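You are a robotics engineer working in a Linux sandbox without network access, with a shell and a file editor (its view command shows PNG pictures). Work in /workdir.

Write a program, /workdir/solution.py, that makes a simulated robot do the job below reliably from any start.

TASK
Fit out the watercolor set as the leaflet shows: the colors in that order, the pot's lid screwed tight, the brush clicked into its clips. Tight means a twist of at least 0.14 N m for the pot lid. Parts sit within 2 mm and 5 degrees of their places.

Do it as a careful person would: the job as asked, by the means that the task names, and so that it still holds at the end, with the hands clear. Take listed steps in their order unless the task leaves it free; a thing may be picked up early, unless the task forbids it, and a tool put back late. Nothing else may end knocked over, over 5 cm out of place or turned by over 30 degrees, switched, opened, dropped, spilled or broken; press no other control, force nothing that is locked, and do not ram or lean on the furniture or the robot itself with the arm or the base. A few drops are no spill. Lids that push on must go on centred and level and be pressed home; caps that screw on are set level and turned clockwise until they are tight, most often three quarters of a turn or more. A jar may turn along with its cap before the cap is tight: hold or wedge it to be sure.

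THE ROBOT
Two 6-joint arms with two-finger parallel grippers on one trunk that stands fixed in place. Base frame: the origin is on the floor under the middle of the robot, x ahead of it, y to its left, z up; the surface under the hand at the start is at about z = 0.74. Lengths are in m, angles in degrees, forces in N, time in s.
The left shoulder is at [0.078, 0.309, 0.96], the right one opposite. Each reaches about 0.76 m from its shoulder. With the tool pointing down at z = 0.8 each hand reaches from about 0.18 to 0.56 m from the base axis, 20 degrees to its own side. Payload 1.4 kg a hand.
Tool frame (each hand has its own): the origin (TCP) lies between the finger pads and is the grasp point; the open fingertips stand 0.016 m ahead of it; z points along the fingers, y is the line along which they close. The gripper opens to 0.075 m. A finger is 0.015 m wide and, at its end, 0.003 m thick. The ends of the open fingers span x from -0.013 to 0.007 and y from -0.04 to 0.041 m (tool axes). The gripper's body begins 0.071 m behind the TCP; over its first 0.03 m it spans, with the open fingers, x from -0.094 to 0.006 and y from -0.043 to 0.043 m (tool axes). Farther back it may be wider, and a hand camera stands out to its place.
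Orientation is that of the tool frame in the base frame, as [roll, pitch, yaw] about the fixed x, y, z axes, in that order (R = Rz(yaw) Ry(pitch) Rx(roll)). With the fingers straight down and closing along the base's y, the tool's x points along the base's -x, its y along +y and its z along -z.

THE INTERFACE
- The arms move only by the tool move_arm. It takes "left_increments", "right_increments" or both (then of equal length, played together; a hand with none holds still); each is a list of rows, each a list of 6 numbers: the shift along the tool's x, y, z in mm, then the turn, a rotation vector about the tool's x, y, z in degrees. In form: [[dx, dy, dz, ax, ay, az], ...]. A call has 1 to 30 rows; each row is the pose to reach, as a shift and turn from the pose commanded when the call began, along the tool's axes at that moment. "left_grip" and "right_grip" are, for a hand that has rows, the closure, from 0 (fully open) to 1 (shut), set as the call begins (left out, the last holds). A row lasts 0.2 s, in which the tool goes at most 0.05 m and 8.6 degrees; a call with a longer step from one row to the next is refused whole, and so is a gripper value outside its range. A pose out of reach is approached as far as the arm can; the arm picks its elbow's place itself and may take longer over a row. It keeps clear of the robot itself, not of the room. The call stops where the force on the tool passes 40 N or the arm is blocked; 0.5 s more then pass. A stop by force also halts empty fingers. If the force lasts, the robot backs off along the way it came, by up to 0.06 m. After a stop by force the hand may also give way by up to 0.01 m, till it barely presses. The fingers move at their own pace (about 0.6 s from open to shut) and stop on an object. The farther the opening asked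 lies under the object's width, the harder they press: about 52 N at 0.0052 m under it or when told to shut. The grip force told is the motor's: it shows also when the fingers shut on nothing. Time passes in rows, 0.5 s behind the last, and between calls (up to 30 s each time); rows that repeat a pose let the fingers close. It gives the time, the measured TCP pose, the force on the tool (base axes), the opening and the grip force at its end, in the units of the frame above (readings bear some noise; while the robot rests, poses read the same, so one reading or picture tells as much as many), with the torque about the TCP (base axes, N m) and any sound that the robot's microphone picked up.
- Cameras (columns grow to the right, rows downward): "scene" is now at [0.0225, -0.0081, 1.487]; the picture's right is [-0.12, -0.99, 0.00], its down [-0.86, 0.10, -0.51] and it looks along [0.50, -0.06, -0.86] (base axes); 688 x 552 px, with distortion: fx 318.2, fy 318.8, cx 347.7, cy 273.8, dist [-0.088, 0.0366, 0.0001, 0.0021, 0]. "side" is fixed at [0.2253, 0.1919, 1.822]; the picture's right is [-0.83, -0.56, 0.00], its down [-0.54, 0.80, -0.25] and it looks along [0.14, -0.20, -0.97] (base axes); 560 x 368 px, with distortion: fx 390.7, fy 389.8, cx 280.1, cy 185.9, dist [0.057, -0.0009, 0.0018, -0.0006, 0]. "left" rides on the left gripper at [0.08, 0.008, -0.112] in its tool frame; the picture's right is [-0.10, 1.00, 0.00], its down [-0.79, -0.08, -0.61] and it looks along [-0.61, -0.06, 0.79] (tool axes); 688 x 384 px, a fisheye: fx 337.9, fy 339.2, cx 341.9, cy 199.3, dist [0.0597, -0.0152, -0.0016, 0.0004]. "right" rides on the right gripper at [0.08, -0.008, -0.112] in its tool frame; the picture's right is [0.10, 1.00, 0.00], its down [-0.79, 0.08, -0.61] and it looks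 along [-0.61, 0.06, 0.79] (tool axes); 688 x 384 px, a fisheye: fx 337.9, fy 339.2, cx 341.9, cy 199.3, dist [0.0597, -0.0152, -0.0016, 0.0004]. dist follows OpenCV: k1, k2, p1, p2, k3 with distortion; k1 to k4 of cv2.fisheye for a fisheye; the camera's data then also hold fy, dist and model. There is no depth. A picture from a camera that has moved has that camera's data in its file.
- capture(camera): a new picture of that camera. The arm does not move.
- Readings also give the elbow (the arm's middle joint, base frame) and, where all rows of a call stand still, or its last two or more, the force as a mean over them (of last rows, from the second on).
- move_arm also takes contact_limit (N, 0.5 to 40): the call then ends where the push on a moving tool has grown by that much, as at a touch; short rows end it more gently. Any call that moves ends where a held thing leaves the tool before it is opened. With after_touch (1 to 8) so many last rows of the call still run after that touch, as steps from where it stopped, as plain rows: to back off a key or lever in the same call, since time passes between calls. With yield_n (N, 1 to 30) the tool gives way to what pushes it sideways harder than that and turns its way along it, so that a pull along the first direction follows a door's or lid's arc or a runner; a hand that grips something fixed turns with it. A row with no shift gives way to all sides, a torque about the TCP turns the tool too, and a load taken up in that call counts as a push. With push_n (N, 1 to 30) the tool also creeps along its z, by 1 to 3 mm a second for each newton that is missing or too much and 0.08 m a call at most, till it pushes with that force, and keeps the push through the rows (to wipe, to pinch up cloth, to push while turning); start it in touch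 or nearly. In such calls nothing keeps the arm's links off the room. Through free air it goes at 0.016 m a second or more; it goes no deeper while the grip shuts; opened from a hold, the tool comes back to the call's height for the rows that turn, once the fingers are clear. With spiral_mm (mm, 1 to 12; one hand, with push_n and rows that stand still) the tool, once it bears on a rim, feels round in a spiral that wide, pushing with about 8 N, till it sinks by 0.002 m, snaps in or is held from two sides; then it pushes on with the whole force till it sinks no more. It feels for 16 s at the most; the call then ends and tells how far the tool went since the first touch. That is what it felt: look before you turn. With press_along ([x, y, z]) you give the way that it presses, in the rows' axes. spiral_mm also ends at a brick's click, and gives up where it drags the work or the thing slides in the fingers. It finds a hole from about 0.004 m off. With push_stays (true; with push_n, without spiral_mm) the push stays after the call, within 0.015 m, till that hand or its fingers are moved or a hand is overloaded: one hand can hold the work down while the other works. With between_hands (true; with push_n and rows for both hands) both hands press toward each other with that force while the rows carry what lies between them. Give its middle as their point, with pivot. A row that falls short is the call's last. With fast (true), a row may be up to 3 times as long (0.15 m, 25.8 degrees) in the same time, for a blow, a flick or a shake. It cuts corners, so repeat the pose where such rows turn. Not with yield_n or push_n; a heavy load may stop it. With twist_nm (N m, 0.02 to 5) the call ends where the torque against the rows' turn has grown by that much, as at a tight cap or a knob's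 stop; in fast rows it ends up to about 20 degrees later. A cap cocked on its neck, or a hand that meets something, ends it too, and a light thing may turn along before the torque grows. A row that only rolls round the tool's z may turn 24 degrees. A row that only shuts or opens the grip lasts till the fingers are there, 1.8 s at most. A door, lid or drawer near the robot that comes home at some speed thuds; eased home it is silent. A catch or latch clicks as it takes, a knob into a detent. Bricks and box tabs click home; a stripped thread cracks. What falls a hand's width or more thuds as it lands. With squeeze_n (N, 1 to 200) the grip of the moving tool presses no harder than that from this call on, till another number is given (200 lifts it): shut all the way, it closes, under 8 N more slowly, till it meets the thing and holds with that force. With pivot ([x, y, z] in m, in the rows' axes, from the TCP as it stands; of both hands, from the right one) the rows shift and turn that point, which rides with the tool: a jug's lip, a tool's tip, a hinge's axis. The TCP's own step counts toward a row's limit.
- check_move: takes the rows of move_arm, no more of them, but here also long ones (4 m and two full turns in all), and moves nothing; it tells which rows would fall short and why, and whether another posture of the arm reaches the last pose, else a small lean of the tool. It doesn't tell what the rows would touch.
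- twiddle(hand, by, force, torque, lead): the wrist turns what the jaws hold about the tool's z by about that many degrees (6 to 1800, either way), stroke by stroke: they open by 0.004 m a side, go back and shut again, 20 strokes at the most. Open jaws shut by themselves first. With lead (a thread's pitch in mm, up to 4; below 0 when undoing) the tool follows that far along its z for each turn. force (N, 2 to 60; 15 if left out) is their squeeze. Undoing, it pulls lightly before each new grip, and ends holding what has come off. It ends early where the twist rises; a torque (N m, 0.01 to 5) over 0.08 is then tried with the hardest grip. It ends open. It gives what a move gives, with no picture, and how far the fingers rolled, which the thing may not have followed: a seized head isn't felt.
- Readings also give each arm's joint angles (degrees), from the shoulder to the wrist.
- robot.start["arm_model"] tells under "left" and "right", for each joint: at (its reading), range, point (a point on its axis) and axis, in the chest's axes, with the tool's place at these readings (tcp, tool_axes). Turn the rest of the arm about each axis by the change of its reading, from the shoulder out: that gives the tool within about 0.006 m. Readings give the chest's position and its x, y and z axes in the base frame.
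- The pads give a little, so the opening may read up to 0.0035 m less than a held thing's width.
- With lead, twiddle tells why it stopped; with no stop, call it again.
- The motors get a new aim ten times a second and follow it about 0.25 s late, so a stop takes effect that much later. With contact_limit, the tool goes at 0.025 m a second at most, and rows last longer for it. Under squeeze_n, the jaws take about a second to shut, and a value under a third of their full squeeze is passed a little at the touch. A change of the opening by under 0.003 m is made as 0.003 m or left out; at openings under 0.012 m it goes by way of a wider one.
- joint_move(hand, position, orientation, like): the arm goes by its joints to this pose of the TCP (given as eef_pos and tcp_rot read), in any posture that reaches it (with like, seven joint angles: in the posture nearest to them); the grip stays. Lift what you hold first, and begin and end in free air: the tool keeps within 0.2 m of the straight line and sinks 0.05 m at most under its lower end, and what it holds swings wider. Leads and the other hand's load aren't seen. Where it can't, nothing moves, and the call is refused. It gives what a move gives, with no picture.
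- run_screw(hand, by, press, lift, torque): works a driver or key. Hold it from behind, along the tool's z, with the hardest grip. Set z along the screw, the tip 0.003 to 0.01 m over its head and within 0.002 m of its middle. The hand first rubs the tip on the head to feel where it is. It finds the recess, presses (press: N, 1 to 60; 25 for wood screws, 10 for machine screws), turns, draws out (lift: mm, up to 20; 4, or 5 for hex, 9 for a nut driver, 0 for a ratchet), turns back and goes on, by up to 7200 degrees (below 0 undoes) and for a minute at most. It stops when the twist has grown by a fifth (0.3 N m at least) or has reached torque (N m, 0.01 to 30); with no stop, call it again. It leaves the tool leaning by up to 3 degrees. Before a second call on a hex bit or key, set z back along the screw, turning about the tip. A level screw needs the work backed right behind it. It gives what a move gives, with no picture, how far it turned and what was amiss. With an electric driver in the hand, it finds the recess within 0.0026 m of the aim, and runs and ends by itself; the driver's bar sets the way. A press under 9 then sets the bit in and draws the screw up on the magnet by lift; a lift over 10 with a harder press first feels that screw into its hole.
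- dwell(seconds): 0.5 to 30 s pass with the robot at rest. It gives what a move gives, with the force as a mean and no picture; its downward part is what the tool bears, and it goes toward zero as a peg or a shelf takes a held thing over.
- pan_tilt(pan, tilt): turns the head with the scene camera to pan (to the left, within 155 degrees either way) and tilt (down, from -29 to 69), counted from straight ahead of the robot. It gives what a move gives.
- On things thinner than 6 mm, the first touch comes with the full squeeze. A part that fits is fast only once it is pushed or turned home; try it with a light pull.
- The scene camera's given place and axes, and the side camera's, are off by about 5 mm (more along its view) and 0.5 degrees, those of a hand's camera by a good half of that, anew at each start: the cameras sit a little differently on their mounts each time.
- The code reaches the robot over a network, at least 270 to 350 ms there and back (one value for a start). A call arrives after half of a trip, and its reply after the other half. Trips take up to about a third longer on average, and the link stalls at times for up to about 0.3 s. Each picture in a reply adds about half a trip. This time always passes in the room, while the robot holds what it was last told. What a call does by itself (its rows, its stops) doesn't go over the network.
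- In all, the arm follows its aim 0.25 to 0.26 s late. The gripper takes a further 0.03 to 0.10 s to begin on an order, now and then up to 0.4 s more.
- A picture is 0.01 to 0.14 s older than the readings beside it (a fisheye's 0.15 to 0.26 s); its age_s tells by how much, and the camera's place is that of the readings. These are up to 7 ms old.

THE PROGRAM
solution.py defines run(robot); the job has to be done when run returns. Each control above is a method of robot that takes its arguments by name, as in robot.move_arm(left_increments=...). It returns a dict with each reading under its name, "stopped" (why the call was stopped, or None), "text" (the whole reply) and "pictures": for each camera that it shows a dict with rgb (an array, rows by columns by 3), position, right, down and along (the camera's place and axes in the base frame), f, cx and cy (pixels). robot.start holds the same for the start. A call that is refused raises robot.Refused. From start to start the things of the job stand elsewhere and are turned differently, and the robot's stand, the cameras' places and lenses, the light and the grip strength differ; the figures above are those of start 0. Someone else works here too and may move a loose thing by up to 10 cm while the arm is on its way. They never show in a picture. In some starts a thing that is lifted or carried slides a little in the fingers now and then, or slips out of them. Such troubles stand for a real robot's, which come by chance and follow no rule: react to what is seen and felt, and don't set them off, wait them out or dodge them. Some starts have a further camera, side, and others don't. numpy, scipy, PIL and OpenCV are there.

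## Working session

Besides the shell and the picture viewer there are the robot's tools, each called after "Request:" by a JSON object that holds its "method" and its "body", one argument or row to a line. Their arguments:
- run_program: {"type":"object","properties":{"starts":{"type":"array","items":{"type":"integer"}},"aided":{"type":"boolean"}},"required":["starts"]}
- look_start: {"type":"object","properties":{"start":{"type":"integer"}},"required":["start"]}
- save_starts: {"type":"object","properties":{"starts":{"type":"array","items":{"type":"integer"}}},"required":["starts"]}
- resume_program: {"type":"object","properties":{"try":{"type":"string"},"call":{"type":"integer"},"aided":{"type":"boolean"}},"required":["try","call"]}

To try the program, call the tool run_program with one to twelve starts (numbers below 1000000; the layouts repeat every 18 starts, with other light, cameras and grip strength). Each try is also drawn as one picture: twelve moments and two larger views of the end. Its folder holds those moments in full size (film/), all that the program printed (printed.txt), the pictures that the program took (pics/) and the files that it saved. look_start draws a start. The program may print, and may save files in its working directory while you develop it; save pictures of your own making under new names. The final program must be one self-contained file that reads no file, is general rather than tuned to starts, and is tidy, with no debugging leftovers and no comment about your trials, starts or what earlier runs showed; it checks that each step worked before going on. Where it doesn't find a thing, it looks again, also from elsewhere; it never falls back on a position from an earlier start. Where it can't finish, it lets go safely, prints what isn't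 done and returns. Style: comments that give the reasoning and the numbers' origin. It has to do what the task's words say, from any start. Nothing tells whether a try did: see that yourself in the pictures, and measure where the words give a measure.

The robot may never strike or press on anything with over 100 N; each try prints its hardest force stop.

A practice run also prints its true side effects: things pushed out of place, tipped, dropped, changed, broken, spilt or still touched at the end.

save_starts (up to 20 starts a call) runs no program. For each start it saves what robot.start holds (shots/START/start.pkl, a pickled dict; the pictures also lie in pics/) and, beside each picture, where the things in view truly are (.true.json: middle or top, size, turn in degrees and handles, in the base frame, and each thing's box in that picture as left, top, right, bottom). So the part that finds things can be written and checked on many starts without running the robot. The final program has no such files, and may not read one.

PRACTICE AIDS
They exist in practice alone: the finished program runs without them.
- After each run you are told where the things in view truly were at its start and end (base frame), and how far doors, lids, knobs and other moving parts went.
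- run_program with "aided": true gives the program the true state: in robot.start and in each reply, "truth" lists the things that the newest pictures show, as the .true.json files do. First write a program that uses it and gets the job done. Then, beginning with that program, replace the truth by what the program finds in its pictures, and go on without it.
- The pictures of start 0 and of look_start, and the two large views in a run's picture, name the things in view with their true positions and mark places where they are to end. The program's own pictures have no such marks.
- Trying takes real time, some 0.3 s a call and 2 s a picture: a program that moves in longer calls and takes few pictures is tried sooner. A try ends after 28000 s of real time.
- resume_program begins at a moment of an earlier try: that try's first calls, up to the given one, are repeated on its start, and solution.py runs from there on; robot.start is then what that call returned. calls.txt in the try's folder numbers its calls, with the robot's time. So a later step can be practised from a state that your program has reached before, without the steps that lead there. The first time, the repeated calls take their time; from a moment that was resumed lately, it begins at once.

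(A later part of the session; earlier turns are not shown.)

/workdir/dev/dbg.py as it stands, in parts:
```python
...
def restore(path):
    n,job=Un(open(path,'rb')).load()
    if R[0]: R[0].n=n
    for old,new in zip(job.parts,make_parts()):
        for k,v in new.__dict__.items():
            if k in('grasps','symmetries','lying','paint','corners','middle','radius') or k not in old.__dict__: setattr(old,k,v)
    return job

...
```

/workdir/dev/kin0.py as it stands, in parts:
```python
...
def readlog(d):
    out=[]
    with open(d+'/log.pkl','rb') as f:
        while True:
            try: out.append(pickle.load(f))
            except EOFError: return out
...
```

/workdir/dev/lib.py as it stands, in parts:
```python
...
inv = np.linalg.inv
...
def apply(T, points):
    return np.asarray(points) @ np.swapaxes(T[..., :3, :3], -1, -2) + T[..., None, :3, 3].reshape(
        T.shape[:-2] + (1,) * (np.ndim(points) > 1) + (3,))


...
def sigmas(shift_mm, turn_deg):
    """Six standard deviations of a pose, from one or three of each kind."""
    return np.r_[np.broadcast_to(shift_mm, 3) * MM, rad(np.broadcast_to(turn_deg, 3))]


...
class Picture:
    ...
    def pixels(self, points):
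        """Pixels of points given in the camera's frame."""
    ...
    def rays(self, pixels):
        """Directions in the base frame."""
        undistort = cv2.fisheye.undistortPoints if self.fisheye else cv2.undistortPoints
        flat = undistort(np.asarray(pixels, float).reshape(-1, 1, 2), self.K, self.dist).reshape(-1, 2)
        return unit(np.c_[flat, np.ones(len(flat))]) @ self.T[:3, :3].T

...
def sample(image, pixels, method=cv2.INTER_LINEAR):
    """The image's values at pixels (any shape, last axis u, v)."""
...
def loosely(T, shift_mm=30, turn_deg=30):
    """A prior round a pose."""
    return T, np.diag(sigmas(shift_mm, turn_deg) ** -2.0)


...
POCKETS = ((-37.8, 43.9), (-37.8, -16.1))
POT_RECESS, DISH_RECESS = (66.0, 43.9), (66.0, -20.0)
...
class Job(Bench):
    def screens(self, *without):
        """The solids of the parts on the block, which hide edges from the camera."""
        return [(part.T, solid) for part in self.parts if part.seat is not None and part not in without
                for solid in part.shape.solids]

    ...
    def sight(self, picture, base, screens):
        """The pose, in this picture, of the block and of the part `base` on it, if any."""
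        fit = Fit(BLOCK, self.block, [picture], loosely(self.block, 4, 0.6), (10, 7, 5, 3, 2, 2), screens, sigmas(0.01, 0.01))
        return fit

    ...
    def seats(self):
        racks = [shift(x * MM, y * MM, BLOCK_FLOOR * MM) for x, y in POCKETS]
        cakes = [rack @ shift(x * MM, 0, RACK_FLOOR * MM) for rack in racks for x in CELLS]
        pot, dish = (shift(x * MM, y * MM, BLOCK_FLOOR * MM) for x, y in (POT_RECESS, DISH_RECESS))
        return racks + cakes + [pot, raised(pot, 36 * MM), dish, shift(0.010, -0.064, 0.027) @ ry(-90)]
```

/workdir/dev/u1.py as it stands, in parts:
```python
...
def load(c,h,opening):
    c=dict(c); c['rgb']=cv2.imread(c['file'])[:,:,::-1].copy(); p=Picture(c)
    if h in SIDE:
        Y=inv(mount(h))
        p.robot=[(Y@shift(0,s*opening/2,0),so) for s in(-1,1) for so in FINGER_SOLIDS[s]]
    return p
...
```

View /workdir/tmp/a.png

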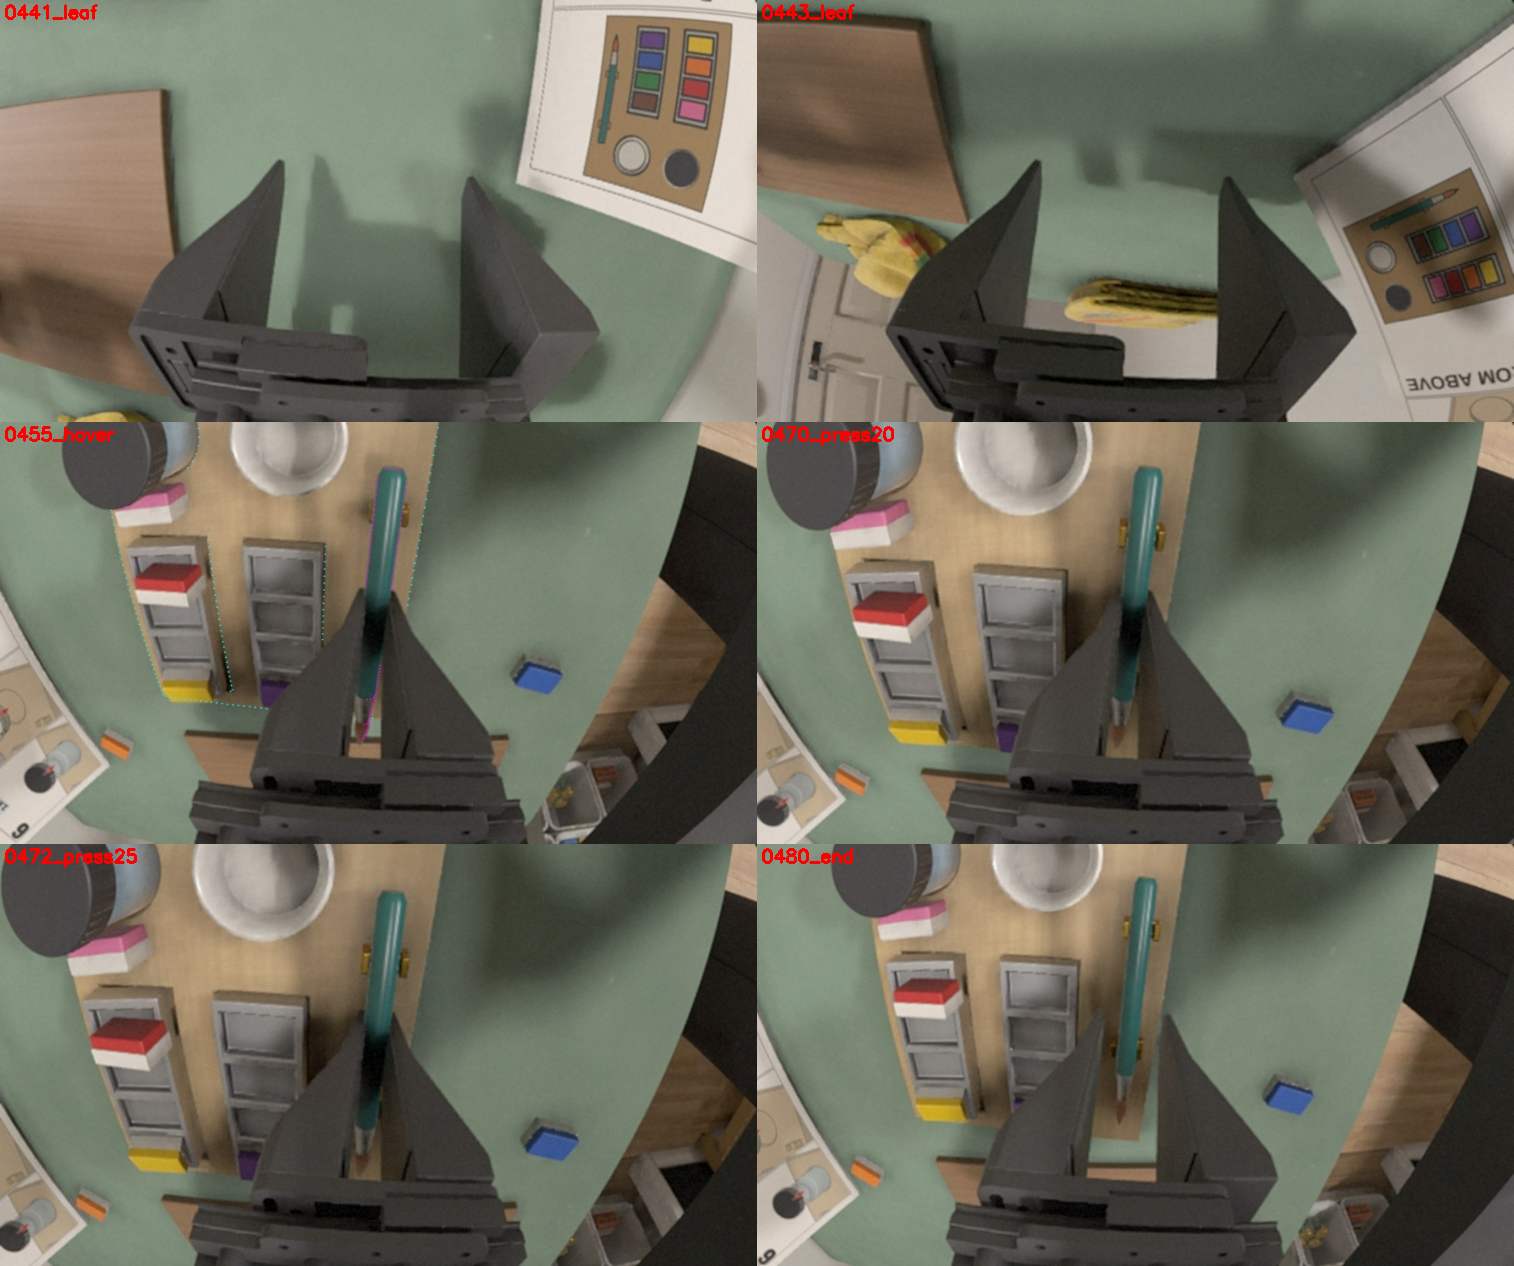

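```bash
cd /workdir/dev && cat > w4.py <<'E'
import os; os.chdir('/tmp')
from dbg import *
out=[]
for f,cs in (('0441',[(606,15),(585,174),(702,211),(731,23)]),('0443',[(1471-757,168),(1343-757,226),(1385-757,324),(1513-757,293)])):
    p,_=pickle.load(open('/workdir/runs/018_start8/raw/%s_leaf.pkl'%f,'rb')); p.T=np.eye(4)
    r=p.rays((np.array(cs)+.5)/1.1-.5); r=r[:,:2]/r[:,2:]
    B=np.array([(-105,-80),(105,-80),(105,80),(-105,80)],np.float32)
    X,Y=np.meshgrid(np.arange(-120,120,.25),np.arange(95,-95,-.25))
    for it in range(3):
        H=cv2.getPerspectiveTransform(B,r.astype(np.float32))
        im=sample(p.rgb.astype(np.float32),p.pixels(np.stack([X,Y,1+0*X],-1)@H.T*np.sign((H@[0,0,1])[2])),cv2.INTER_CUBIC)
        g=im[...,2]; lines=[]
        for ax,v in((1,-80),(0,105),(1,80),(0,-105)):
            P=[]
            for t in np.arange(-70,71,5):
                s=np.arange(-5,5.1,.25); pts=np.zeros((len(s),2)); pts[:,ax]=v+s; pts[:,1-ax]=t
                pr=sample(cv2.GaussianBlur(g,(0,0),2),np.c_[(pts[:,0]+120)*4,(95-pts[:,1])*4]); d=np.abs(np.gradient(pr))**4; P.append((t,v+(s@d)/d.sum()))
            lines.append(np.polyfit(*np.array(P).T,1))
        def cross(a,b): # a: y=f(x), b: x=g(y)
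            y=np.polyval(a,b[1]); x=np.polyval(b,y); y=np.polyval(a,x); return x,y
        c=np.array([cross(lines[0],lines[3]),cross(lines[0],lines[1]),cross(lines[2],lines[1]),cross(lines[2],lines[3])])
        q=np.c_[c,np.ones(4)]@H.T; r=q[:,:2]/q[:,2:]
    im=np.clip(im*1.25,0,255).astype(np.uint8).copy()
    for x in range(-110,111,10): cv2.line(im,((x+120)*4,(95+74)*4),((x+120)*4,(95+78+4*(x%50==0))*4),(255,0,255),1)
    for (x,y),rr in ((POT_RECESS,21.5),(DISH_RECESS,24)): cv2.circle(im,(int((x+120)*4),int((95-y)*4)),int(rr*4),(0,255,255),1)
    for x,y in POCKETS: cv2.rectangle(im,(int((x-53+120)*4),int((95-y-19)*4)),(int((x+53+120)*4),int((95-y+19)*4)),(0,255,255),1)
    for x in (60.3,-40,-59,-79): cv2.line(im,(int((x+120)*4),(95+52)*4),(int((x+120)*4),(95+58)*4),(255,0,0),1)
    out.append(im)
cv2.imwrite('/workdir/tmp/a.png',np.vstack([out[0],out[1][560:]])[:,:,::-1])
E
python w4.py
```

```text
(no output)
```

View /workdir/tmp/a.png

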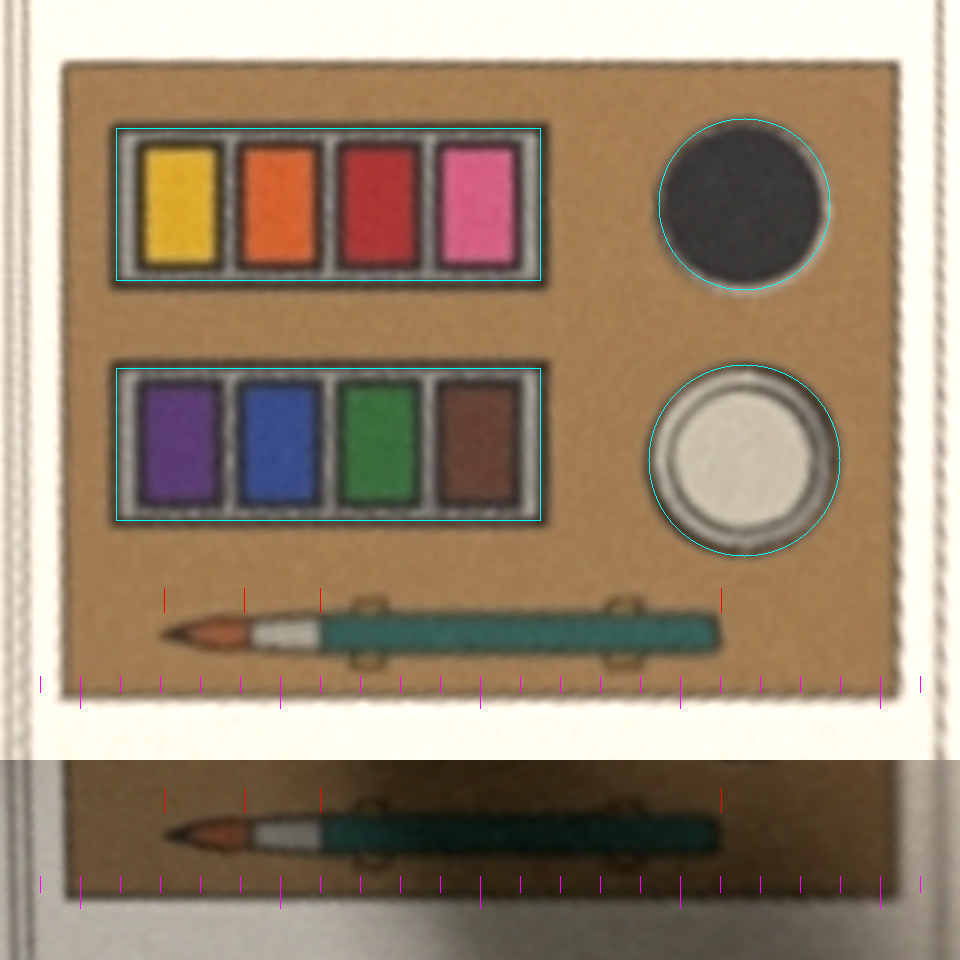

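```bash
cd /workdir/dev && cat > w5.py <<'E'
import os; os.chdir('/tmp')
from dbg import *
from kin0 import readlog
import glob
job=restore('/workdir/runs/018_start8/ck_a.pkl'); part=job.parts[13]; seat=job.seats()[13]; arm=job.arms[1]
for f in sorted(glob.glob('/workdir/runs/018_start8/raw/04[6-8]*')):
    p,_=pickle.load(open(f,'rb')); b=job.sight(p,None,job.screens()); S=b.T@seat
    fit=part.fit(S,[p],loosely(S,5,(3,3,.1)),radii=(6,4,3,2,2),wobble=sigmas(.01,.01))
    print(f[-16:],'%.2f %.2f'%(b.support,fit.support),'brush in block',apply(inv(b.T),fit.T[:3,3])*1e3,'cam in block',apply(inv(b.T),p.T[:3,3])*1e3,'brush in hand',apply(arm.lens@inv(p.T),fit.T[:3,3])*1e3,'block',(b.T-job.block)[:3,3]*1e3)
for n,kw,r in readlog('/workdir/runs/018_start8'):
    if 'snap' in r.get('text',''): print({k:v for k,v in r.items() if not k.startswith(('left','right','chest','text','truth'))})
E
python w5.py
```

```text
aw/0460_down.pkl 0.78 0.78 brush in block [ 11.1 -64.3  27.4] cam in block [ 79.1 -56.4 158.8] brush in hand [ 4.9  0.5 14. ] block [-0.8  3.1 -0.4]
/0462_press4.pkl 0.78 0.80 brush in block [ 11.1 -64.2  26.1] cam in block [ 78.9 -56.  158.1] brush in hand [ 4.8  0.6 14.5] block [-1.5  2.9 -0.7]
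/0464_press8.pkl 0.76 0.80 brush in block [ 11.3 -64.2  25.7] cam in block [ 79.  -56.2 157.2] brush in hand [ 4.8  0.5 14. ] block [-1.2  3.5 -1.1]
0466_press12.pkl 0.75 0.79 brush in block [ 11.3 -64.3  25.3] cam in block [ 79.1 -56.1 157.3] brush in hand [ 4.7  0.6 14.5] block [-1.4  3.6 -1.7]
0468_press16.pkl 0.77 0.78 brush in block [ 11.4 -64.2  25.6] cam in block [ 79.  -55.9 157.4] brush in hand [ 4.8  0.5 14.1] block [-1.7  3.4 -2.8]
0470_press20.pkl 0.78 0.77 brush in block [ 10.6 -64.1  24.6] cam in block [ 78.1 -55.6 157.3] brush in hand [ 4.5  0.6 15. ] block [-2.1  2.8 -3.3]
0472_press25.pkl 0.68 0.75 brush in block [ 10.1 -64.6  23.9] cam in block [ 79.2 -58.  150.9] brush in hand [4.8 0.5 9.9] block [-2.7  2.2 -3.2]
0474_press30.pkl 0.45 0.72 brush in block [  9.1 -64.4  22.2] cam in block [ 79.5 -55.8 148.3] brush in hand [4.9 0.5 9.9] block [-3.8  0.1 -2.1]
w/0476_relax.pkl 0.75 0.74 brush in block [  8.8 -63.9  25.6] cam in block [ 76.8 -55.7 153. ] brush in hand [ 4.9  0.5 10. ] block [-1.5  1.6  0.6]
aw/0478_open.pkl 0.78 0.63 brush in block [  9.  -63.6  26.8] cam in block [ 76.9 -55.4 153.1] brush in hand [5.2 0.2 9. ] block [-1.4  1.6  0.5]
raw/0480_end.pkl 0.83 0.68 brush in block [  9.8 -63.8  25.3] cam in block [ 77.2 -54.6 193.5] brush in hand [ 2.7  0.8 50.5] block [-1.1  3.   0.1]
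{'stopped': None, 'clock': 887.9, 'head pan, tilt': [0.1, 58.0], 'heard': 'snap', 'pictures': {}, 'n': 471}
```

```bash
cd /workdir; ls; wc -l src/*.py; cat build.py; cat dev/dbg.py; cat src/p1_base.py src/p2_shape.py
```

```text
build.py
dev
pics
runs
shots
solution.py
src
start0
tmp
  243 src/p1_base.py
  247 src/p2_shape.py
   74 src/p3_models.py
   40 src/p3b_grasps.py
   67 src/p4_find.py
  194 src/p4b_parts.py
   73 src/p5_kin.py
  192 src/p6_arm.py
  108 src/p7_terrain.py
   60 src/p7b_plan.py
  125 src/p8_bench.py
  112 src/p9_job.py
 1535 total
import glob,sys
parts=sorted(glob.glob('/workdir/src/p*.py'))
s='\n\n\n'.join(open(p).read().strip('\n') for p in parts)+'\n'
open('/workdir/dev/lib.py','w').write(s)
if len(sys.argv)>1: open('/workdir/solution.py','w').write(s)
print(len(s.splitlines()),'lines')
"""development harness: logging, overlays, checkpoints"""
import lib, pickle, cv2, numpy as np, time, copyreg, os
from lib import *
from kin0 import Log
np.set_printoptions(precision=1,suppress=True,linewidth=220)
F=open('notes.txt','a'); R=[None]; T0=time.time()
def note(*w):
    print('[%d]'%(R[0].n if R[0] else 0),*w,file=F,flush=True)
def show(tag,p,*items):
    im=cv2.resize(p.rgb,None,fx=2,fy=2,interpolation=cv2.INTER_CUBIC); im=np.clip(255*(im/255.)**.75,0,255).astype(np.uint8)
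    for it,col in zip(items,((255,0,255),(0,255,255),(255,255,0),(255,0,0))):
        pts=find_edges(it[0],it[1],p,2,it[2] if len(it)>2 else ())[0]
        for u in p.project(apply(it[1],pts)) if len(pts) else []:
            cv2.circle(im,tuple(np.round(((u+.5)*2-.5)*16).astype(int).tolist()),12,col,-1,cv2.LINE_AA,4)
    os.makedirs('ov',exist_ok=True); cv2.imwrite('ov/%04d_%s.jpg'%(R[0].n,tag),im[:,:,::-1],[1,88])
    os.makedirs('raw',exist_ok=True); pickle.dump((p,[(NAMES.get(id(i[0])),i[1]) for i in items]),open('raw/%04d_%s.pkl'%(R[0].n,tag),'wb'))
NAMES={id(getattr(lib,n)):n for n in('BLOCK','RACK','CAKE','POT','LID','DISH','BRUSH')}
lib.note=note; lib.show=show
def _get(p): return {k:v for k,v in p.__dict__.items() if k not in('smooth','grain','open_view')}
def _set(p,d): p.__dict__.update(d); p.smooth=cv2.GaussianBlur(p.rgb.astype(np.float32),(0,0),.6)
Picture.__getstate__=_get; Picture.__setstate__=_set
class P(pickle.Pickler):
    def persistent_id(s,o):
        if isinstance(o,Log): return 'robot'
        return NAMES.get(id(o))
class Un(pickle.Unpickler):
    def persistent_load(s,k): return R[0] if k=='robot' else getattr(lib,k)
def wrap(robot):
    R[0]=Log(robot); return R[0]
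def checkpoint(job,name):
    P(open('ck_%s.pkl'%name,'wb')).dump((R[0].n,job)); note('CHECKPOINT',name,'t %.0f'%(time.time()-T0))
def restore(path):
    n,job=Un(open(path,'rb')).load()
    if R[0]: R[0].n=n
    for old,new in zip(job.parts,make_parts()):
        for k,v in new.__dict__.items():
            if k in('grasps','symmetries','lying','paint','corners','middle','radius') or k not in old.__dict__: setattr(old,k,v)
    return job

def true(job,part):
    """nearest true thing of that kind, in the true block frame"""
    tr=R[0].last.get('truth')
    if not tr: return
    b=[t for t in tr if 'block' in t['name']]
    if not b: return
    b=b[0]; B=shift(*b['centre'][:2],.74)@rz(b['yaw']); want=apply(part.seat,part.middle)
    c=[(apply(inv(B),np.array(t['centre']))-want,t) for t in tr if part.name.split()[-1] in t['name'].split()[-1]]
    if c:
        d,t=min(c,key=lambda e:np.linalg.norm(e[0])); note('TRUE',part.name,d*1e3,'tilt',t['tilt'],'yaw',(t['yaw']-b['yaw']+90)%180-90,t['foot_top_z'],'block',b['centre'],b['yaw'])

def tr(*names):
    for t in R[0].last.get('truth') or []:
        if any(n in t['name'] for n in names) and 'board' not in t['name']: note('   T',t['name'],t['centre'],'yaw',t['yaw'],'tilt',t['tilt'],t['foot_top_z'],{k:v for k,v in t.items() if k not in('name','centre','yaw','tilt','foot_top_z','box','size')} or '')
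def extra(reply):
    return [l for l in reply['text'].split('\n') if not l.startswith(('left_','right_','clock','chest','head','right joints','left joints'))]
from copy import copy
from functools import cached_property

import cv2
import numpy as np
from scipy.optimize import least_squares, linear_sum_assignment
from scipy.spatial import ConvexHull
from scipy.spatial.transform import Rotation

inv = np.linalg.inv
rad = np.radians
MM = 0.001
TABLE = 0.74                # the table's height; the calibration makes it exact
UP = np.array([0.0, 0.0, 1.0])
SIDE = {"left": 1, "right": -1}


def note(*words):
    pass


def show(*things):
    pass


class Trouble(Exception):
    """A step didn't work out. The hand is safe; the caller may look again and retry."""


# ----------------------------------------------------------------------------
# Rigid motions, as 4 x 4 matrices
# ----------------------------------------------------------------------------

def pose(rotation=None, position=(0, 0, 0)):
    T = np.eye(4)
    if rotation is not None:
        T[:3, :3] = rotation
    T[:3, 3] = position
    return T


def shift(x, y=None, z=None):
    return pose(None, x if y is None else (x, y, z))


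def shifts(offsets):
    T = np.tile(np.eye(4), np.shape(offsets)[:-1] + (1, 1))
    T[..., :3, 3] = offsets
    return T


def turn(axis, angle):
    """Turn about a coordinate axis (0, 1, 2) by an angle or an array of angles (radians)."""
    angle = np.asarray(angle, float)
    T = np.zeros(angle.shape + (4, 4))
    i, j = (axis + 1) % 3, (axis + 2) % 3
    T[..., axis, axis] = T[..., 3, 3] = 1
    T[..., i, i] = T[..., j, j] = np.cos(angle)
    T[..., j, i] = np.sin(angle)
    T[..., i, j] = -np.sin(angle)
    return T


def rx(degrees):
    return turn(0, rad(degrees))


def ry(degrees):
    return turn(1, rad(degrees))


def rz(degrees):
    return turn(2, rad(degrees))


def from_twist(v):
    """A pose from a shift and a rotation vector (or many from many)."""
    T = shifts(v[..., :3])
    T[..., :3, :3] = Rotation.from_rotvec(v[..., 3:]).as_matrix()
    return T


def to_twist(T):
    return np.concatenate([T[..., :3, 3], Rotation.from_matrix(T[..., :3, :3]).as_rotvec()], -1)


def adjoint(T):
    """Carries twists from a frame at T into the frame that T is given in."""
    R = T[:3, :3]
    return np.block([[R, np.cross(np.eye(3), T[:3, 3]) @ R], [np.zeros((3, 3)), R]])


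def apply(T, points):
    return np.asarray(points) @ np.swapaxes(T[..., :3, :3], -1, -2) + T[..., None, :3, 3].reshape(
        T.shape[:-2] + (1,) * (np.ndim(points) > 1) + (3,))


def unit(v):
    return v / (np.linalg.norm(v, axis=-1, keepdims=True) + 1e-12)


def about(point, T):
    """The motion T, taken about a point in place of the origin."""
    return shift(point) @ T @ shift(-np.asarray(point))


def heading(v):
    return np.degrees(np.arctan2(v[..., 1], v[..., 0]))


def angle_between(a, b):
    return np.degrees(np.arccos(np.clip(np.sum(unit(a) * unit(b), -1), -1, 1)))


def levelled(T):
    """The same pose with its z axis set upright."""
    axis = np.cross(T[:3, 2], UP)
    fix = Rotation.from_rotvec(unit(axis) * rad(angle_between(T[:3, 2], UP))).as_matrix()
    return pose(fix @ T[:3, :3], T[:3, 3])


def sigmas(shift_mm, turn_deg):
    """Six standard deviations of a pose, from one or three of each kind."""
    return np.r_[np.broadcast_to(shift_mm, 3) * MM, rad(np.broadcast_to(turn_deg, 3))]


DOWN = pose(np.diag([-1.0, 1.0, -1.0]))     # fingers down, camera on the -x side


def hand_pose(position, yaw, pitch=0.0, roll=0.0):
    """Fingers down, then leaning by pitch toward the heading yaw, then rolled about their axis."""
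    return shift(position) @ rz(yaw) @ ry(-pitch) @ DOWN @ rz(roll)


# ----------------------------------------------------------------------------
# Pictures
# ----------------------------------------------------------------------------

class Picture:
    """A picture with its lens. `T` is the best estimate of the camera's pose."""

    def __init__(self, data):
        self.rgb = np.asarray(data["rgb"])[:, :, :3]
        self.height, self.width = self.rgb.shape[:2]
        u, _, v = np.linalg.svd(np.array([data["right"], data["down"], data["along"]], float).T)
        self.T = pose(u @ v, data["position"])
        self.K = np.array([[data["f"], 0, data["cx"]], [0, data.get("fy", data["f"]), data["cy"]], [0, 0, 1]], float)
        self.fisheye = data.get("model") == "fisheye"
        self.dist = np.array(data.get("dist", [0.0] * 5), float)
        self.smooth = cv2.GaussianBlur(self.rgb.astype(np.float32), (0, 0), 0.6)
        self.green = np.zeros(3)    # the table's tones in this camera
        self.robot = []             # (pose in the camera's frame, Solid) of the fingers
        self.border = np.zeros((self.height, self.width), np.uint8)     # 1 where the gripper's body shows

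    def pixels(self, points):
        """Pixels of points given in the camera's frame."""
        x, y, z = points[..., 0], points[..., 1], points[..., 2]
        k = self.dist
        if self.fisheye:
            r = np.hypot(x, y) + 1e-12
            theta = np.arctan2(r, z)
            t = np.minimum(theta * theta, 3.0)
            gain = theta * (1 + t * (k[0] + t * (k[1] + t * (k[2] + t * k[3])))) / r
            a, b = gain * x, gain * y
        else:
            z = np.maximum(z, 0.01)
            x, y = x / z, y / z
            t = np.minimum(x * x + y * y, 3.0)
            gain = 1 + t * (k[0] + t * (k[1] + t * k[4]))
            a = gain * x + 2 * k[2] * x * y + k[3] * (t + 2 * x * x)
            b = gain * y + 2 * k[3] * x * y + k[2] * (t + 2 * y * y)
        return np.stack([self.K[0, 0] * a + self.K[0, 2], self.K[1, 1] * b + self.K[1, 2]], -1)

    def project(self, points):
        """Pixels of points given in the base frame."""
        return self.pixels(apply(inv(self.T), points))

    def rays(self, pixels):
        """Directions in the base frame."""
        undistort = cv2.fisheye.undistortPoints if self.fisheye else cv2.undistortPoints
        flat = undistort(np.asarray(pixels, float).reshape(-1, 1, 2), self.K, self.dist).reshape(-1, 2)
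        return unit(np.c_[flat, np.ones(len(flat))]) @ self.T[:3, :3].T

    def on_level(self, pixels, z):
        """Where the pixels' rays meet the level z."""
        d = self.rays(pixels)
        return self.T[:3, 3] + d * ((z - self.T[2, 3]) / np.minimum(d[:, 2], -0.02))[:, None]

    def shows(self, pixels, margin=3):
        u, v = np.round(pixels[..., 0]).astype(int), np.round(pixels[..., 1]).astype(int)
        inside = (u >= margin) & (u < self.width - margin) & (v >= margin) & (v < self.height - margin)
        return inside & (self.border[np.clip(v, 0, self.height - 1), np.clip(u, 0, self.width - 1)] == 0)

    def worth(self, spots, T=None):
        """How well a hand's camera (where it was, or at T) shows each spot: 1 from 0.25 m straight above."""
        T = self.T if T is None else T
        pixels = self.pixels(apply(inv(T), spots))
        sight = T[:3, 3] - spots
        distance = np.linalg.norm(sight, axis=-1)
        in_view = self.shows(pixels, 20) & (sample(self.open_view, pixels) > 0.5)
        return in_view * sight[:, 2] / distance * 0.25 / np.maximum(distance, 0.2)

    @cached_property
    def open_view(self):
        """1 at the pixels that don't show the gripper."""
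        mask = self.border.copy()
        for T, solid in self.robot:
            self.cover(apply(T, solid.outline), mask, grow=3)
        return (mask == 0).astype(np.float32)

    def tones_at(self, pixels):
        return tones(sample(self.smooth, pixels)) - self.green

    @cached_property
    def grain(self):
        """Edge strength (0 to 1) times the cosine and sine of twice its direction, for each pixel."""
        light = np.log(cv2.GaussianBlur(self.smooth, (0, 0), 0.8) + 15)
        gx, gy = (cv2.Sobel(light, cv2.CV_32F, dx, 1 - dx) / 8 for dx in (1, 0))
        xx, yy, xy = (gx * gx).sum(2), (gy * gy).sum(2), (gx * gy).sum(2)
        return np.dstack([xx - yy, 2 * xy]) / (xx + yy + 0.05 ** 2)[..., None]

    def cover(self, points, mask, grow=0):
        """Marks the convex hull of points (camera's frame) in a mask."""
        hull = cv2.convexHull(np.round(np.clip(self.pixels(points), -2000, 2000) * 8).astype(np.int32))
        cv2.fillConvexPoly(mask, hull, 1, shift=3)
        if grow:
            cv2.polylines(mask, [hull], True, 1, 2 * grow, shift=3)
        return mask


def tones(rgb):
    """Log red over green, log green over blue and log lightness. Shadows hardly change the first two."""
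    light = np.log(np.maximum(rgb, 0) + 3.0)
    return np.stack([light[..., 0] - light[..., 1], light[..., 1] - light[..., 2], light.mean(-1)], -1)


def sample(image, pixels, method=cv2.INTER_LINEAR):
    """The image's values at pixels (any shape, last axis u, v)."""
    flat = pixels.reshape(-1, 2).astype(np.float32)
    count = len(flat)
    grid = np.resize(flat, (count // 512 + 1, 512, 2))      # remap wants a 2-D map of modest size
    values = cv2.remap(image, grid, None, method, borderMode=cv2.BORDER_REPLICATE)
    return values.reshape(-1, *image.shape[2:])[:count].reshape(pixels.shape[:-1] + image.shape[2:])
# ----------------------------------------------------------------------------
# Shapes: the edges that a camera sees, and the solids that hide and obstruct
# ----------------------------------------------------------------------------

class Solid:
    """The convex hull of some corners."""

    def __init__(self, corners):
        self.corners = np.asarray(corners, float)
        hull = ConvexHull(self.corners)
        self.planes = np.unique(hull.equations.round(6), axis=0)
        ends = self.corners[hull.simplices]
        steps = np.linspace(0, 1, 4)[:, None, None, None]
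        self.outline = (ends + steps * (np.roll(ends, 1, 1) - ends)).reshape(-1, 3)

    def hides(self, eye, points, margin):
        """Does the line of sight pass through the solid, grown by margin, before it gets to the point?"""
        at_eye = eye @ self.planes[:, :3].T + self.planes[:, 3] - margin
        at_point = points @ self.planes[:, :3].T + self.planes[:, 3] - margin
        fall = at_eye - at_point
        crossing = at_eye / np.where(np.abs(fall) < 1e-9, 1e-9, fall)
        enter = np.where(fall > -1e-9, crossing, 0).max(-1)
        leave = np.where(fall <= -1e-9, crossing, 1).min(-1)
        return enter < leave


def box(x, y, z):
    """A box from three ranges in mm."""
    return Solid(np.array([(a, b, c) for a in x for b in y for c in z]) * MM)


def drum(*rings):
    """A round solid about z from (radius, z) pairs in mm."""
    a = np.arange(16) * np.pi / 8
    return Solid(np.vstack([np.c_[r * np.cos(a), r * np.sin(a), 0 * a + z] for r, z in rings]) * MM)


class Shape:
    """A thing's model. Edges are sampled as points, each with its direction and its two faces."""

    OPEN = (0, 0, 0, 1, 1, 0)

    def __init__(self, *solids):
        self.solids = list(solids)
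        self.screens = []           # solids that hide some of the thing's own edges
        self.samples = []
        self.cones = []

    def edge(self, points, along, wings, normals, kind, window=OPEN):
        """wings reach from the edge across each face. kind is 1 for a ridge, -1 for a groove and 0 for
        a soft bend, seen only in outline. An edge in a hollow is seen through window: its middle,
        half sizes and whether it is round."""
        columns = [points, along, *wings, *normals, [kind], window]
        self.samples.append(np.hstack([np.broadcast_to(c, (len(points), np.shape(c)[-1])) for c in columns]))

    def sweep(self, profile, kinds, half=None, centre=(0, 0), step=2.5):
        """Carries a profile of (outward, z) pairs round an axis, or round a rectangle of the given half
        sizes (all mm). The profile runs up the outside, inward over the top and down into any hollow.
        kinds has a sign for each of its bends: ^ ridge, v groove or change of colour, ~ soft, . unseen."""
        profile, centre = np.array(profile, float), np.r_[centre, 0.0]
        runs = unit(np.diff(profile, axis=0))
        for i, kind in enumerate(kinds, 1):
            if kind == ".":
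                continue
            r, z = profile[i]
            base, out = self.ring(r, half, step)
            window = self.OPEN
            rim = np.flatnonzero(profile[:i, 1] == profile[:i, 1].max())[-1]
            if z < profile[rim, 1] - 0.5:
                size = profile[rim, 0] + np.array(half or (0, 0))
                window = np.r_[np.r_[centre + UP * profile[rim, 1], size] * MM, half is None]
            wings = [(out * dr + UP * dz) * MM for dr, dz in profile[[i - 1, i + 1]] - profile[i]]
            normals = [out * dz - UP * dr for dr, dz in runs[i - 1:i + 1]]
            self.edge((centre + base + UP * z) * MM, np.cross(UP, out), wings, normals, "v~^".index(kind) - 1, window)
        for (r0, z0), (r1, z1) in zip(profile, profile[1:]):
            if z1 - z0 < 4:
                continue
            share = (np.arange(int((z1 - z0) / step) + 1) + 0.5) / (int((z1 - z0) / step) + 1)
            r, z = r0 + share * (r1 - r0), z0 + share * (z1 - z0)
            if half is None:
                for side in (-1, 1):
                    self.cones += [(a * MM, b * MM, (r1 - r0) / (z1 - z0), side) for a, b in zip(r, z)]
                continue
            for sx, sy in ((1, 1), (1, -1), (-1, 1), (-1, -1)):
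                self.edge((centre + np.c_[sx * (half[0] + r), sy * (half[1] + r), z]) * MM, UP,
                          [(0, -2 * sy * half[1] * MM, 0), (-2 * sx * half[0] * MM, 0, 0)],
                          [(sx, 0, 0), (0, sy, 0)], 1)
        return self

    @staticmethod
    def ring(r, half, step):
        """Points round a circle or a rectangle, and the outward direction at each."""
        if half is None:
            a = np.linspace(0, 2 * np.pi, max(8, int(2 * np.pi * r / step)), endpoint=False)
            out = np.c_[np.cos(a), np.sin(a), 0 * a]
            return out * r, out
        points, outs = [], []
        for axis, sign in ((0, 1), (1, 1), (0, -1), (1, -1)):
            out, reach = np.eye(3)[axis] * sign, half[1 - axis] + r - 1.5
            places = np.linspace(-reach, reach, int(2 * reach / step) + 1)
            points.append(out * (half[axis] + r) + places[:, None] * np.cross(UP, out))
            outs.append(np.tile(out, (len(places), 1)))
        return np.vstack(points), np.vstack(outs)

    @cached_property
    def table(self):
        return np.vstack(self.samples)

    def edges(self, eye, stride=1):
        """The edge points, their directions and whether each shows from the eye (or from each of many)."""
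        table = self.table[::stride]
        points, along, kind, window = table[:, 0:3], table[:, 3:6], table[:, 18], table[:, 19:]
        sight = eye[..., None, :] - points
        first, second = ((sight * table[:, k:k + 3]).sum(-1) > 0 for k in (12, 15))
        shown = np.where(kind > 0, first | second, np.where(kind < 0, first & second, first != second))
        rise = (window[:, 2] - points[:, 2]) / np.maximum(sight[..., 2], 1e-6)
        through = np.abs(points[:, :2] + rise[..., None] * sight[..., :2] - window[:, :2]) / window[:, 3:5]
        shown &= (window[:, 2] == 0) | (np.where(window[:, 5] > 0, np.hypot(*np.moveaxis(through, -1, 0)),
                                                 through.max(-1)) < 0.96)
        points, along = np.broadcast_to(points, sight.shape), np.broadcast_to(along, sight.shape)
        if self.cones:
            # A cone's outline lies where the line of sight grazes it.
            r, z, slope, side = np.array(self.cones)[::stride].T
            x, y, height = (eye[..., k, None] for k in range(3))
            cosine = (r + slope * (height - z)) / (np.hypot(x, y) + 1e-9)
            a = np.arctan2(y, x) + side * np.arccos(np.clip(cosine, -1, 1))
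            points = np.concatenate([points, np.stack([r * np.cos(a), r * np.sin(a), z + 0 * a], -1)], -2)
            along = np.concatenate([along, unit(np.stack([slope * np.cos(a), slope * np.sin(a), 1 + 0 * a], -1))], -2)
            shown = np.concatenate([shown, np.abs(cosine) < 0.8], -1)
        return points, along, shown


# ----------------------------------------------------------------------------
# Fitting shapes to pictures
# ----------------------------------------------------------------------------

def edge_pixels(picture, T, points, along):
    """The pixels of edge points of a thing at T (camera's frame), and the edge's normal at each."""
    pixels = picture.pixels(apply(T, points))
    way = unit(picture.pixels(apply(T, points + 0.1 * MM * along)) - pixels)
    return pixels, np.stack([-way[..., 1], way[..., 0]], -1)


def likeness(shape, poses, picture, blur=1.0, stride=2):
    """For each of many poses, how well the picture's edges run along the shape's (-1 to 1)."""
    grain = cv2.GaussianBlur(picture.grain, (0, 0), blur) * picture.open_view[..., None]
    scores = []
    for batch in np.array_split(inv(picture.T) @ poses, len(poses) // 500 + 1):
        points, along, shown = shape.edges(inv(batch)[:, :3, 3], stride)
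        pixels, normal = edge_pixels(picture, batch, points, along)
        found = sample(grain, pixels) * picture.shows(pixels)[..., None]
        match = found[..., 0] * (2 * normal[..., 0] ** 2 - 1) + found[..., 1] * 2 * normal[..., 0] * normal[..., 1]
        scores.append((match * shown).sum(-1) / (shown.sum(-1) + 1))
    return np.concatenate(scores)


def find_edges(shape, T, picture, radius, screens):
    """Looks across each visible edge of a thing at T for the picture's edge, within radius pixels.
    Returns the edge points, the pixels found, the normals there, the contrasts and the weights."""
    seen = inv(picture.T) @ T
    eye = inv(seen)[:3, 3]
    points, along, shown = shape.edges(eye)
    pixels, normal = edge_pixels(picture, seen, points, along)
    shown = shown & picture.shows(pixels)

    # An edge beside a face that shows only 1 to 3 pixels wide blurs into its neighbour.
    weight = np.ones(len(points))
    table, count = shape.table, len(shape.table)
    for wing, face in ((6, 12), (9, 15)):
        across = picture.pixels(apply(seen, table[:, :3] + table[:, wing:wing + 3])) - pixels[:count]
        width = np.abs((across * normal[:count]).sum(-1))
        facing = ((eye - table[:, :3]) * table[:, face:face + 3]).sum(-1) > 0
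        weight[:count][facing & (width > 0.8) & (width < 2.8) & (table[:, 18] != 0)] = 0.25

    others = [(inv(seen) @ where, solid) for where, solid in picture.robot]
    others += [(inv(T) @ where, solid) for where, solid in screens] + [(np.eye(4), s) for s in shape.screens]
    for where, solid in others:
        back = inv(where)
        shown[shown] = ~solid.hides(apply(back, eye), apply(back, points[shown]), 0.8 * MM)
    points, pixels, normal, weight = points[shown], pixels[shown], normal[shown], weight[shown]
    if not len(points):
        return points, pixels, normal, weight, weight

    steps = np.arange(-radius - 1, radius + 1.1, 0.5)
    beside = np.array([-1.5, 0, 1.5])[:, None, None, None] * (normal[:, None, ::-1] * [1, -1])
    profile = sample(picture.smooth, pixels[:, None] + steps[:, None] * normal[:, None] + beside,
                     cv2.INTER_CUBIC).mean(0)
    contrast = np.linalg.norm(profile[:, :-2] - profile[:, 2:], axis=-1) / (profile.mean((1, 2))[:, None] + 10)
    steps = steps[1:-1]
    peak = np.pad((contrast[:, 1:-1] >= contrast[:, :-2]) & (contrast[:, 1:-1] > contrast[:, 2:]), ((0, 0), (1, 1)))
    best = np.clip((peak * np.sqrt(contrast) * np.exp(-0.5 * (steps / (0.7 * radius)) ** 2)).argmax(1), 1, len(steps) - 2)
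    rows = np.arange(len(best))
    before, top, after = (contrast[rows, best + k] for k in (-1, 0, 1))
    offset = steps[best] + np.clip(0.25 * (before - after) / np.minimum(before - 2 * top + after, -1e-9), -0.5, 0.5)
    return points, pixels + offset[:, None] * normal, normal, top * peak[rows, best], weight


class Fit:
    """Fits a shape's pose to its edges in several pictures.

    prior is a pose and its information matrix (for twists in the thing's frame). Each picture's
    camera may be off by wobble; the pose that results is the one that suits the last picture.
    support is the share of visible edge points that have an edge within a pixel, seen their number."""

    def __init__(self, shape, T, pictures, prior, radii=(5, 3, 2, 2), screens=(), wobble=sigmas(0.7, 0.15)):
        count = len(pictures)
        slack = np.zeros((count, 6))
        for radius in radii:
            found = [find_edges(shape, T @ from_twist(s), p, radius, screens) for p, s in zip(pictures, slack)]
            for _ in range(3):
                A = np.diag(np.r_[np.zeros(6), np.tile(wobble ** -2.0, count)])
                A[:6, :6] = prior[1]
                b = -A @ np.r_[to_twist(inv(prior[0]) @ T), slack.ravel()]
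                self.hits = []
                for i, (picture, (points, pixels, normal, contrast, weight)) in enumerate(zip(pictures, found)):
                    seen = inv(picture.T) @ T @ from_twist(slack[i])
                    nudged = apply(seen, points + 0.01 * MM * np.r_[[np.zeros(3)], np.eye(3)][:, None])
                    miss = ((picture.pixels(nudged) - pixels) * normal).sum(-1)
                    slope = (miss[1:] - miss[0]).T / (0.01 * MM)
                    J, miss = np.c_[slope, np.cross(points, slope)], miss[0]
                    # Neighbouring points share their errors, hence the generous 0.8 pixels.
                    clear = np.clip(contrast / 0.08 - 0.3, 0, 1)
                    w = weight * clear / (1 + (miss / max(0.4, radius / 4)) ** 2) / 0.8 ** 2
                    for one in (0, 6 + 6 * i):
                        b[one:one + 6] -= J.T @ (w * miss)
                        for other in (0, 6 + 6 * i):
                            A[one:one + 6, other:other + 6] += J.T @ (w[:, None] * J)
                    self.hits.append((weight @ (clear * np.exp(-0.5 * (miss / 0.7) ** 2)), weight.sum()))
                step = np.linalg.solve(A, b)
                T, slack = T @ from_twist(step[:6]), slack + step[6:].reshape(-1, 6)
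        self.T = T @ from_twist(slack[-1])
        last = np.c_[np.eye(6), np.zeros((6, 6 * count - 6)), np.eye(6)]
        self.spread = last @ inv(A) @ last.T
        good, self.seen = np.sum(self.hits, 0)
        self.support = good / (self.seen + 5)


def loosely(T, shift_mm=30, turn_deg=30):
    """A prior round a pose."""
    return T, np.diag(sigmas(shift_mm, turn_deg) ** -2.0)


def grid(*axes):
    """Every combination of the values of the axes, one to a row."""
    return np.stack(np.meshgrid(*axes, indexing="ij"), -1).reshape(-1, len(axes))
```

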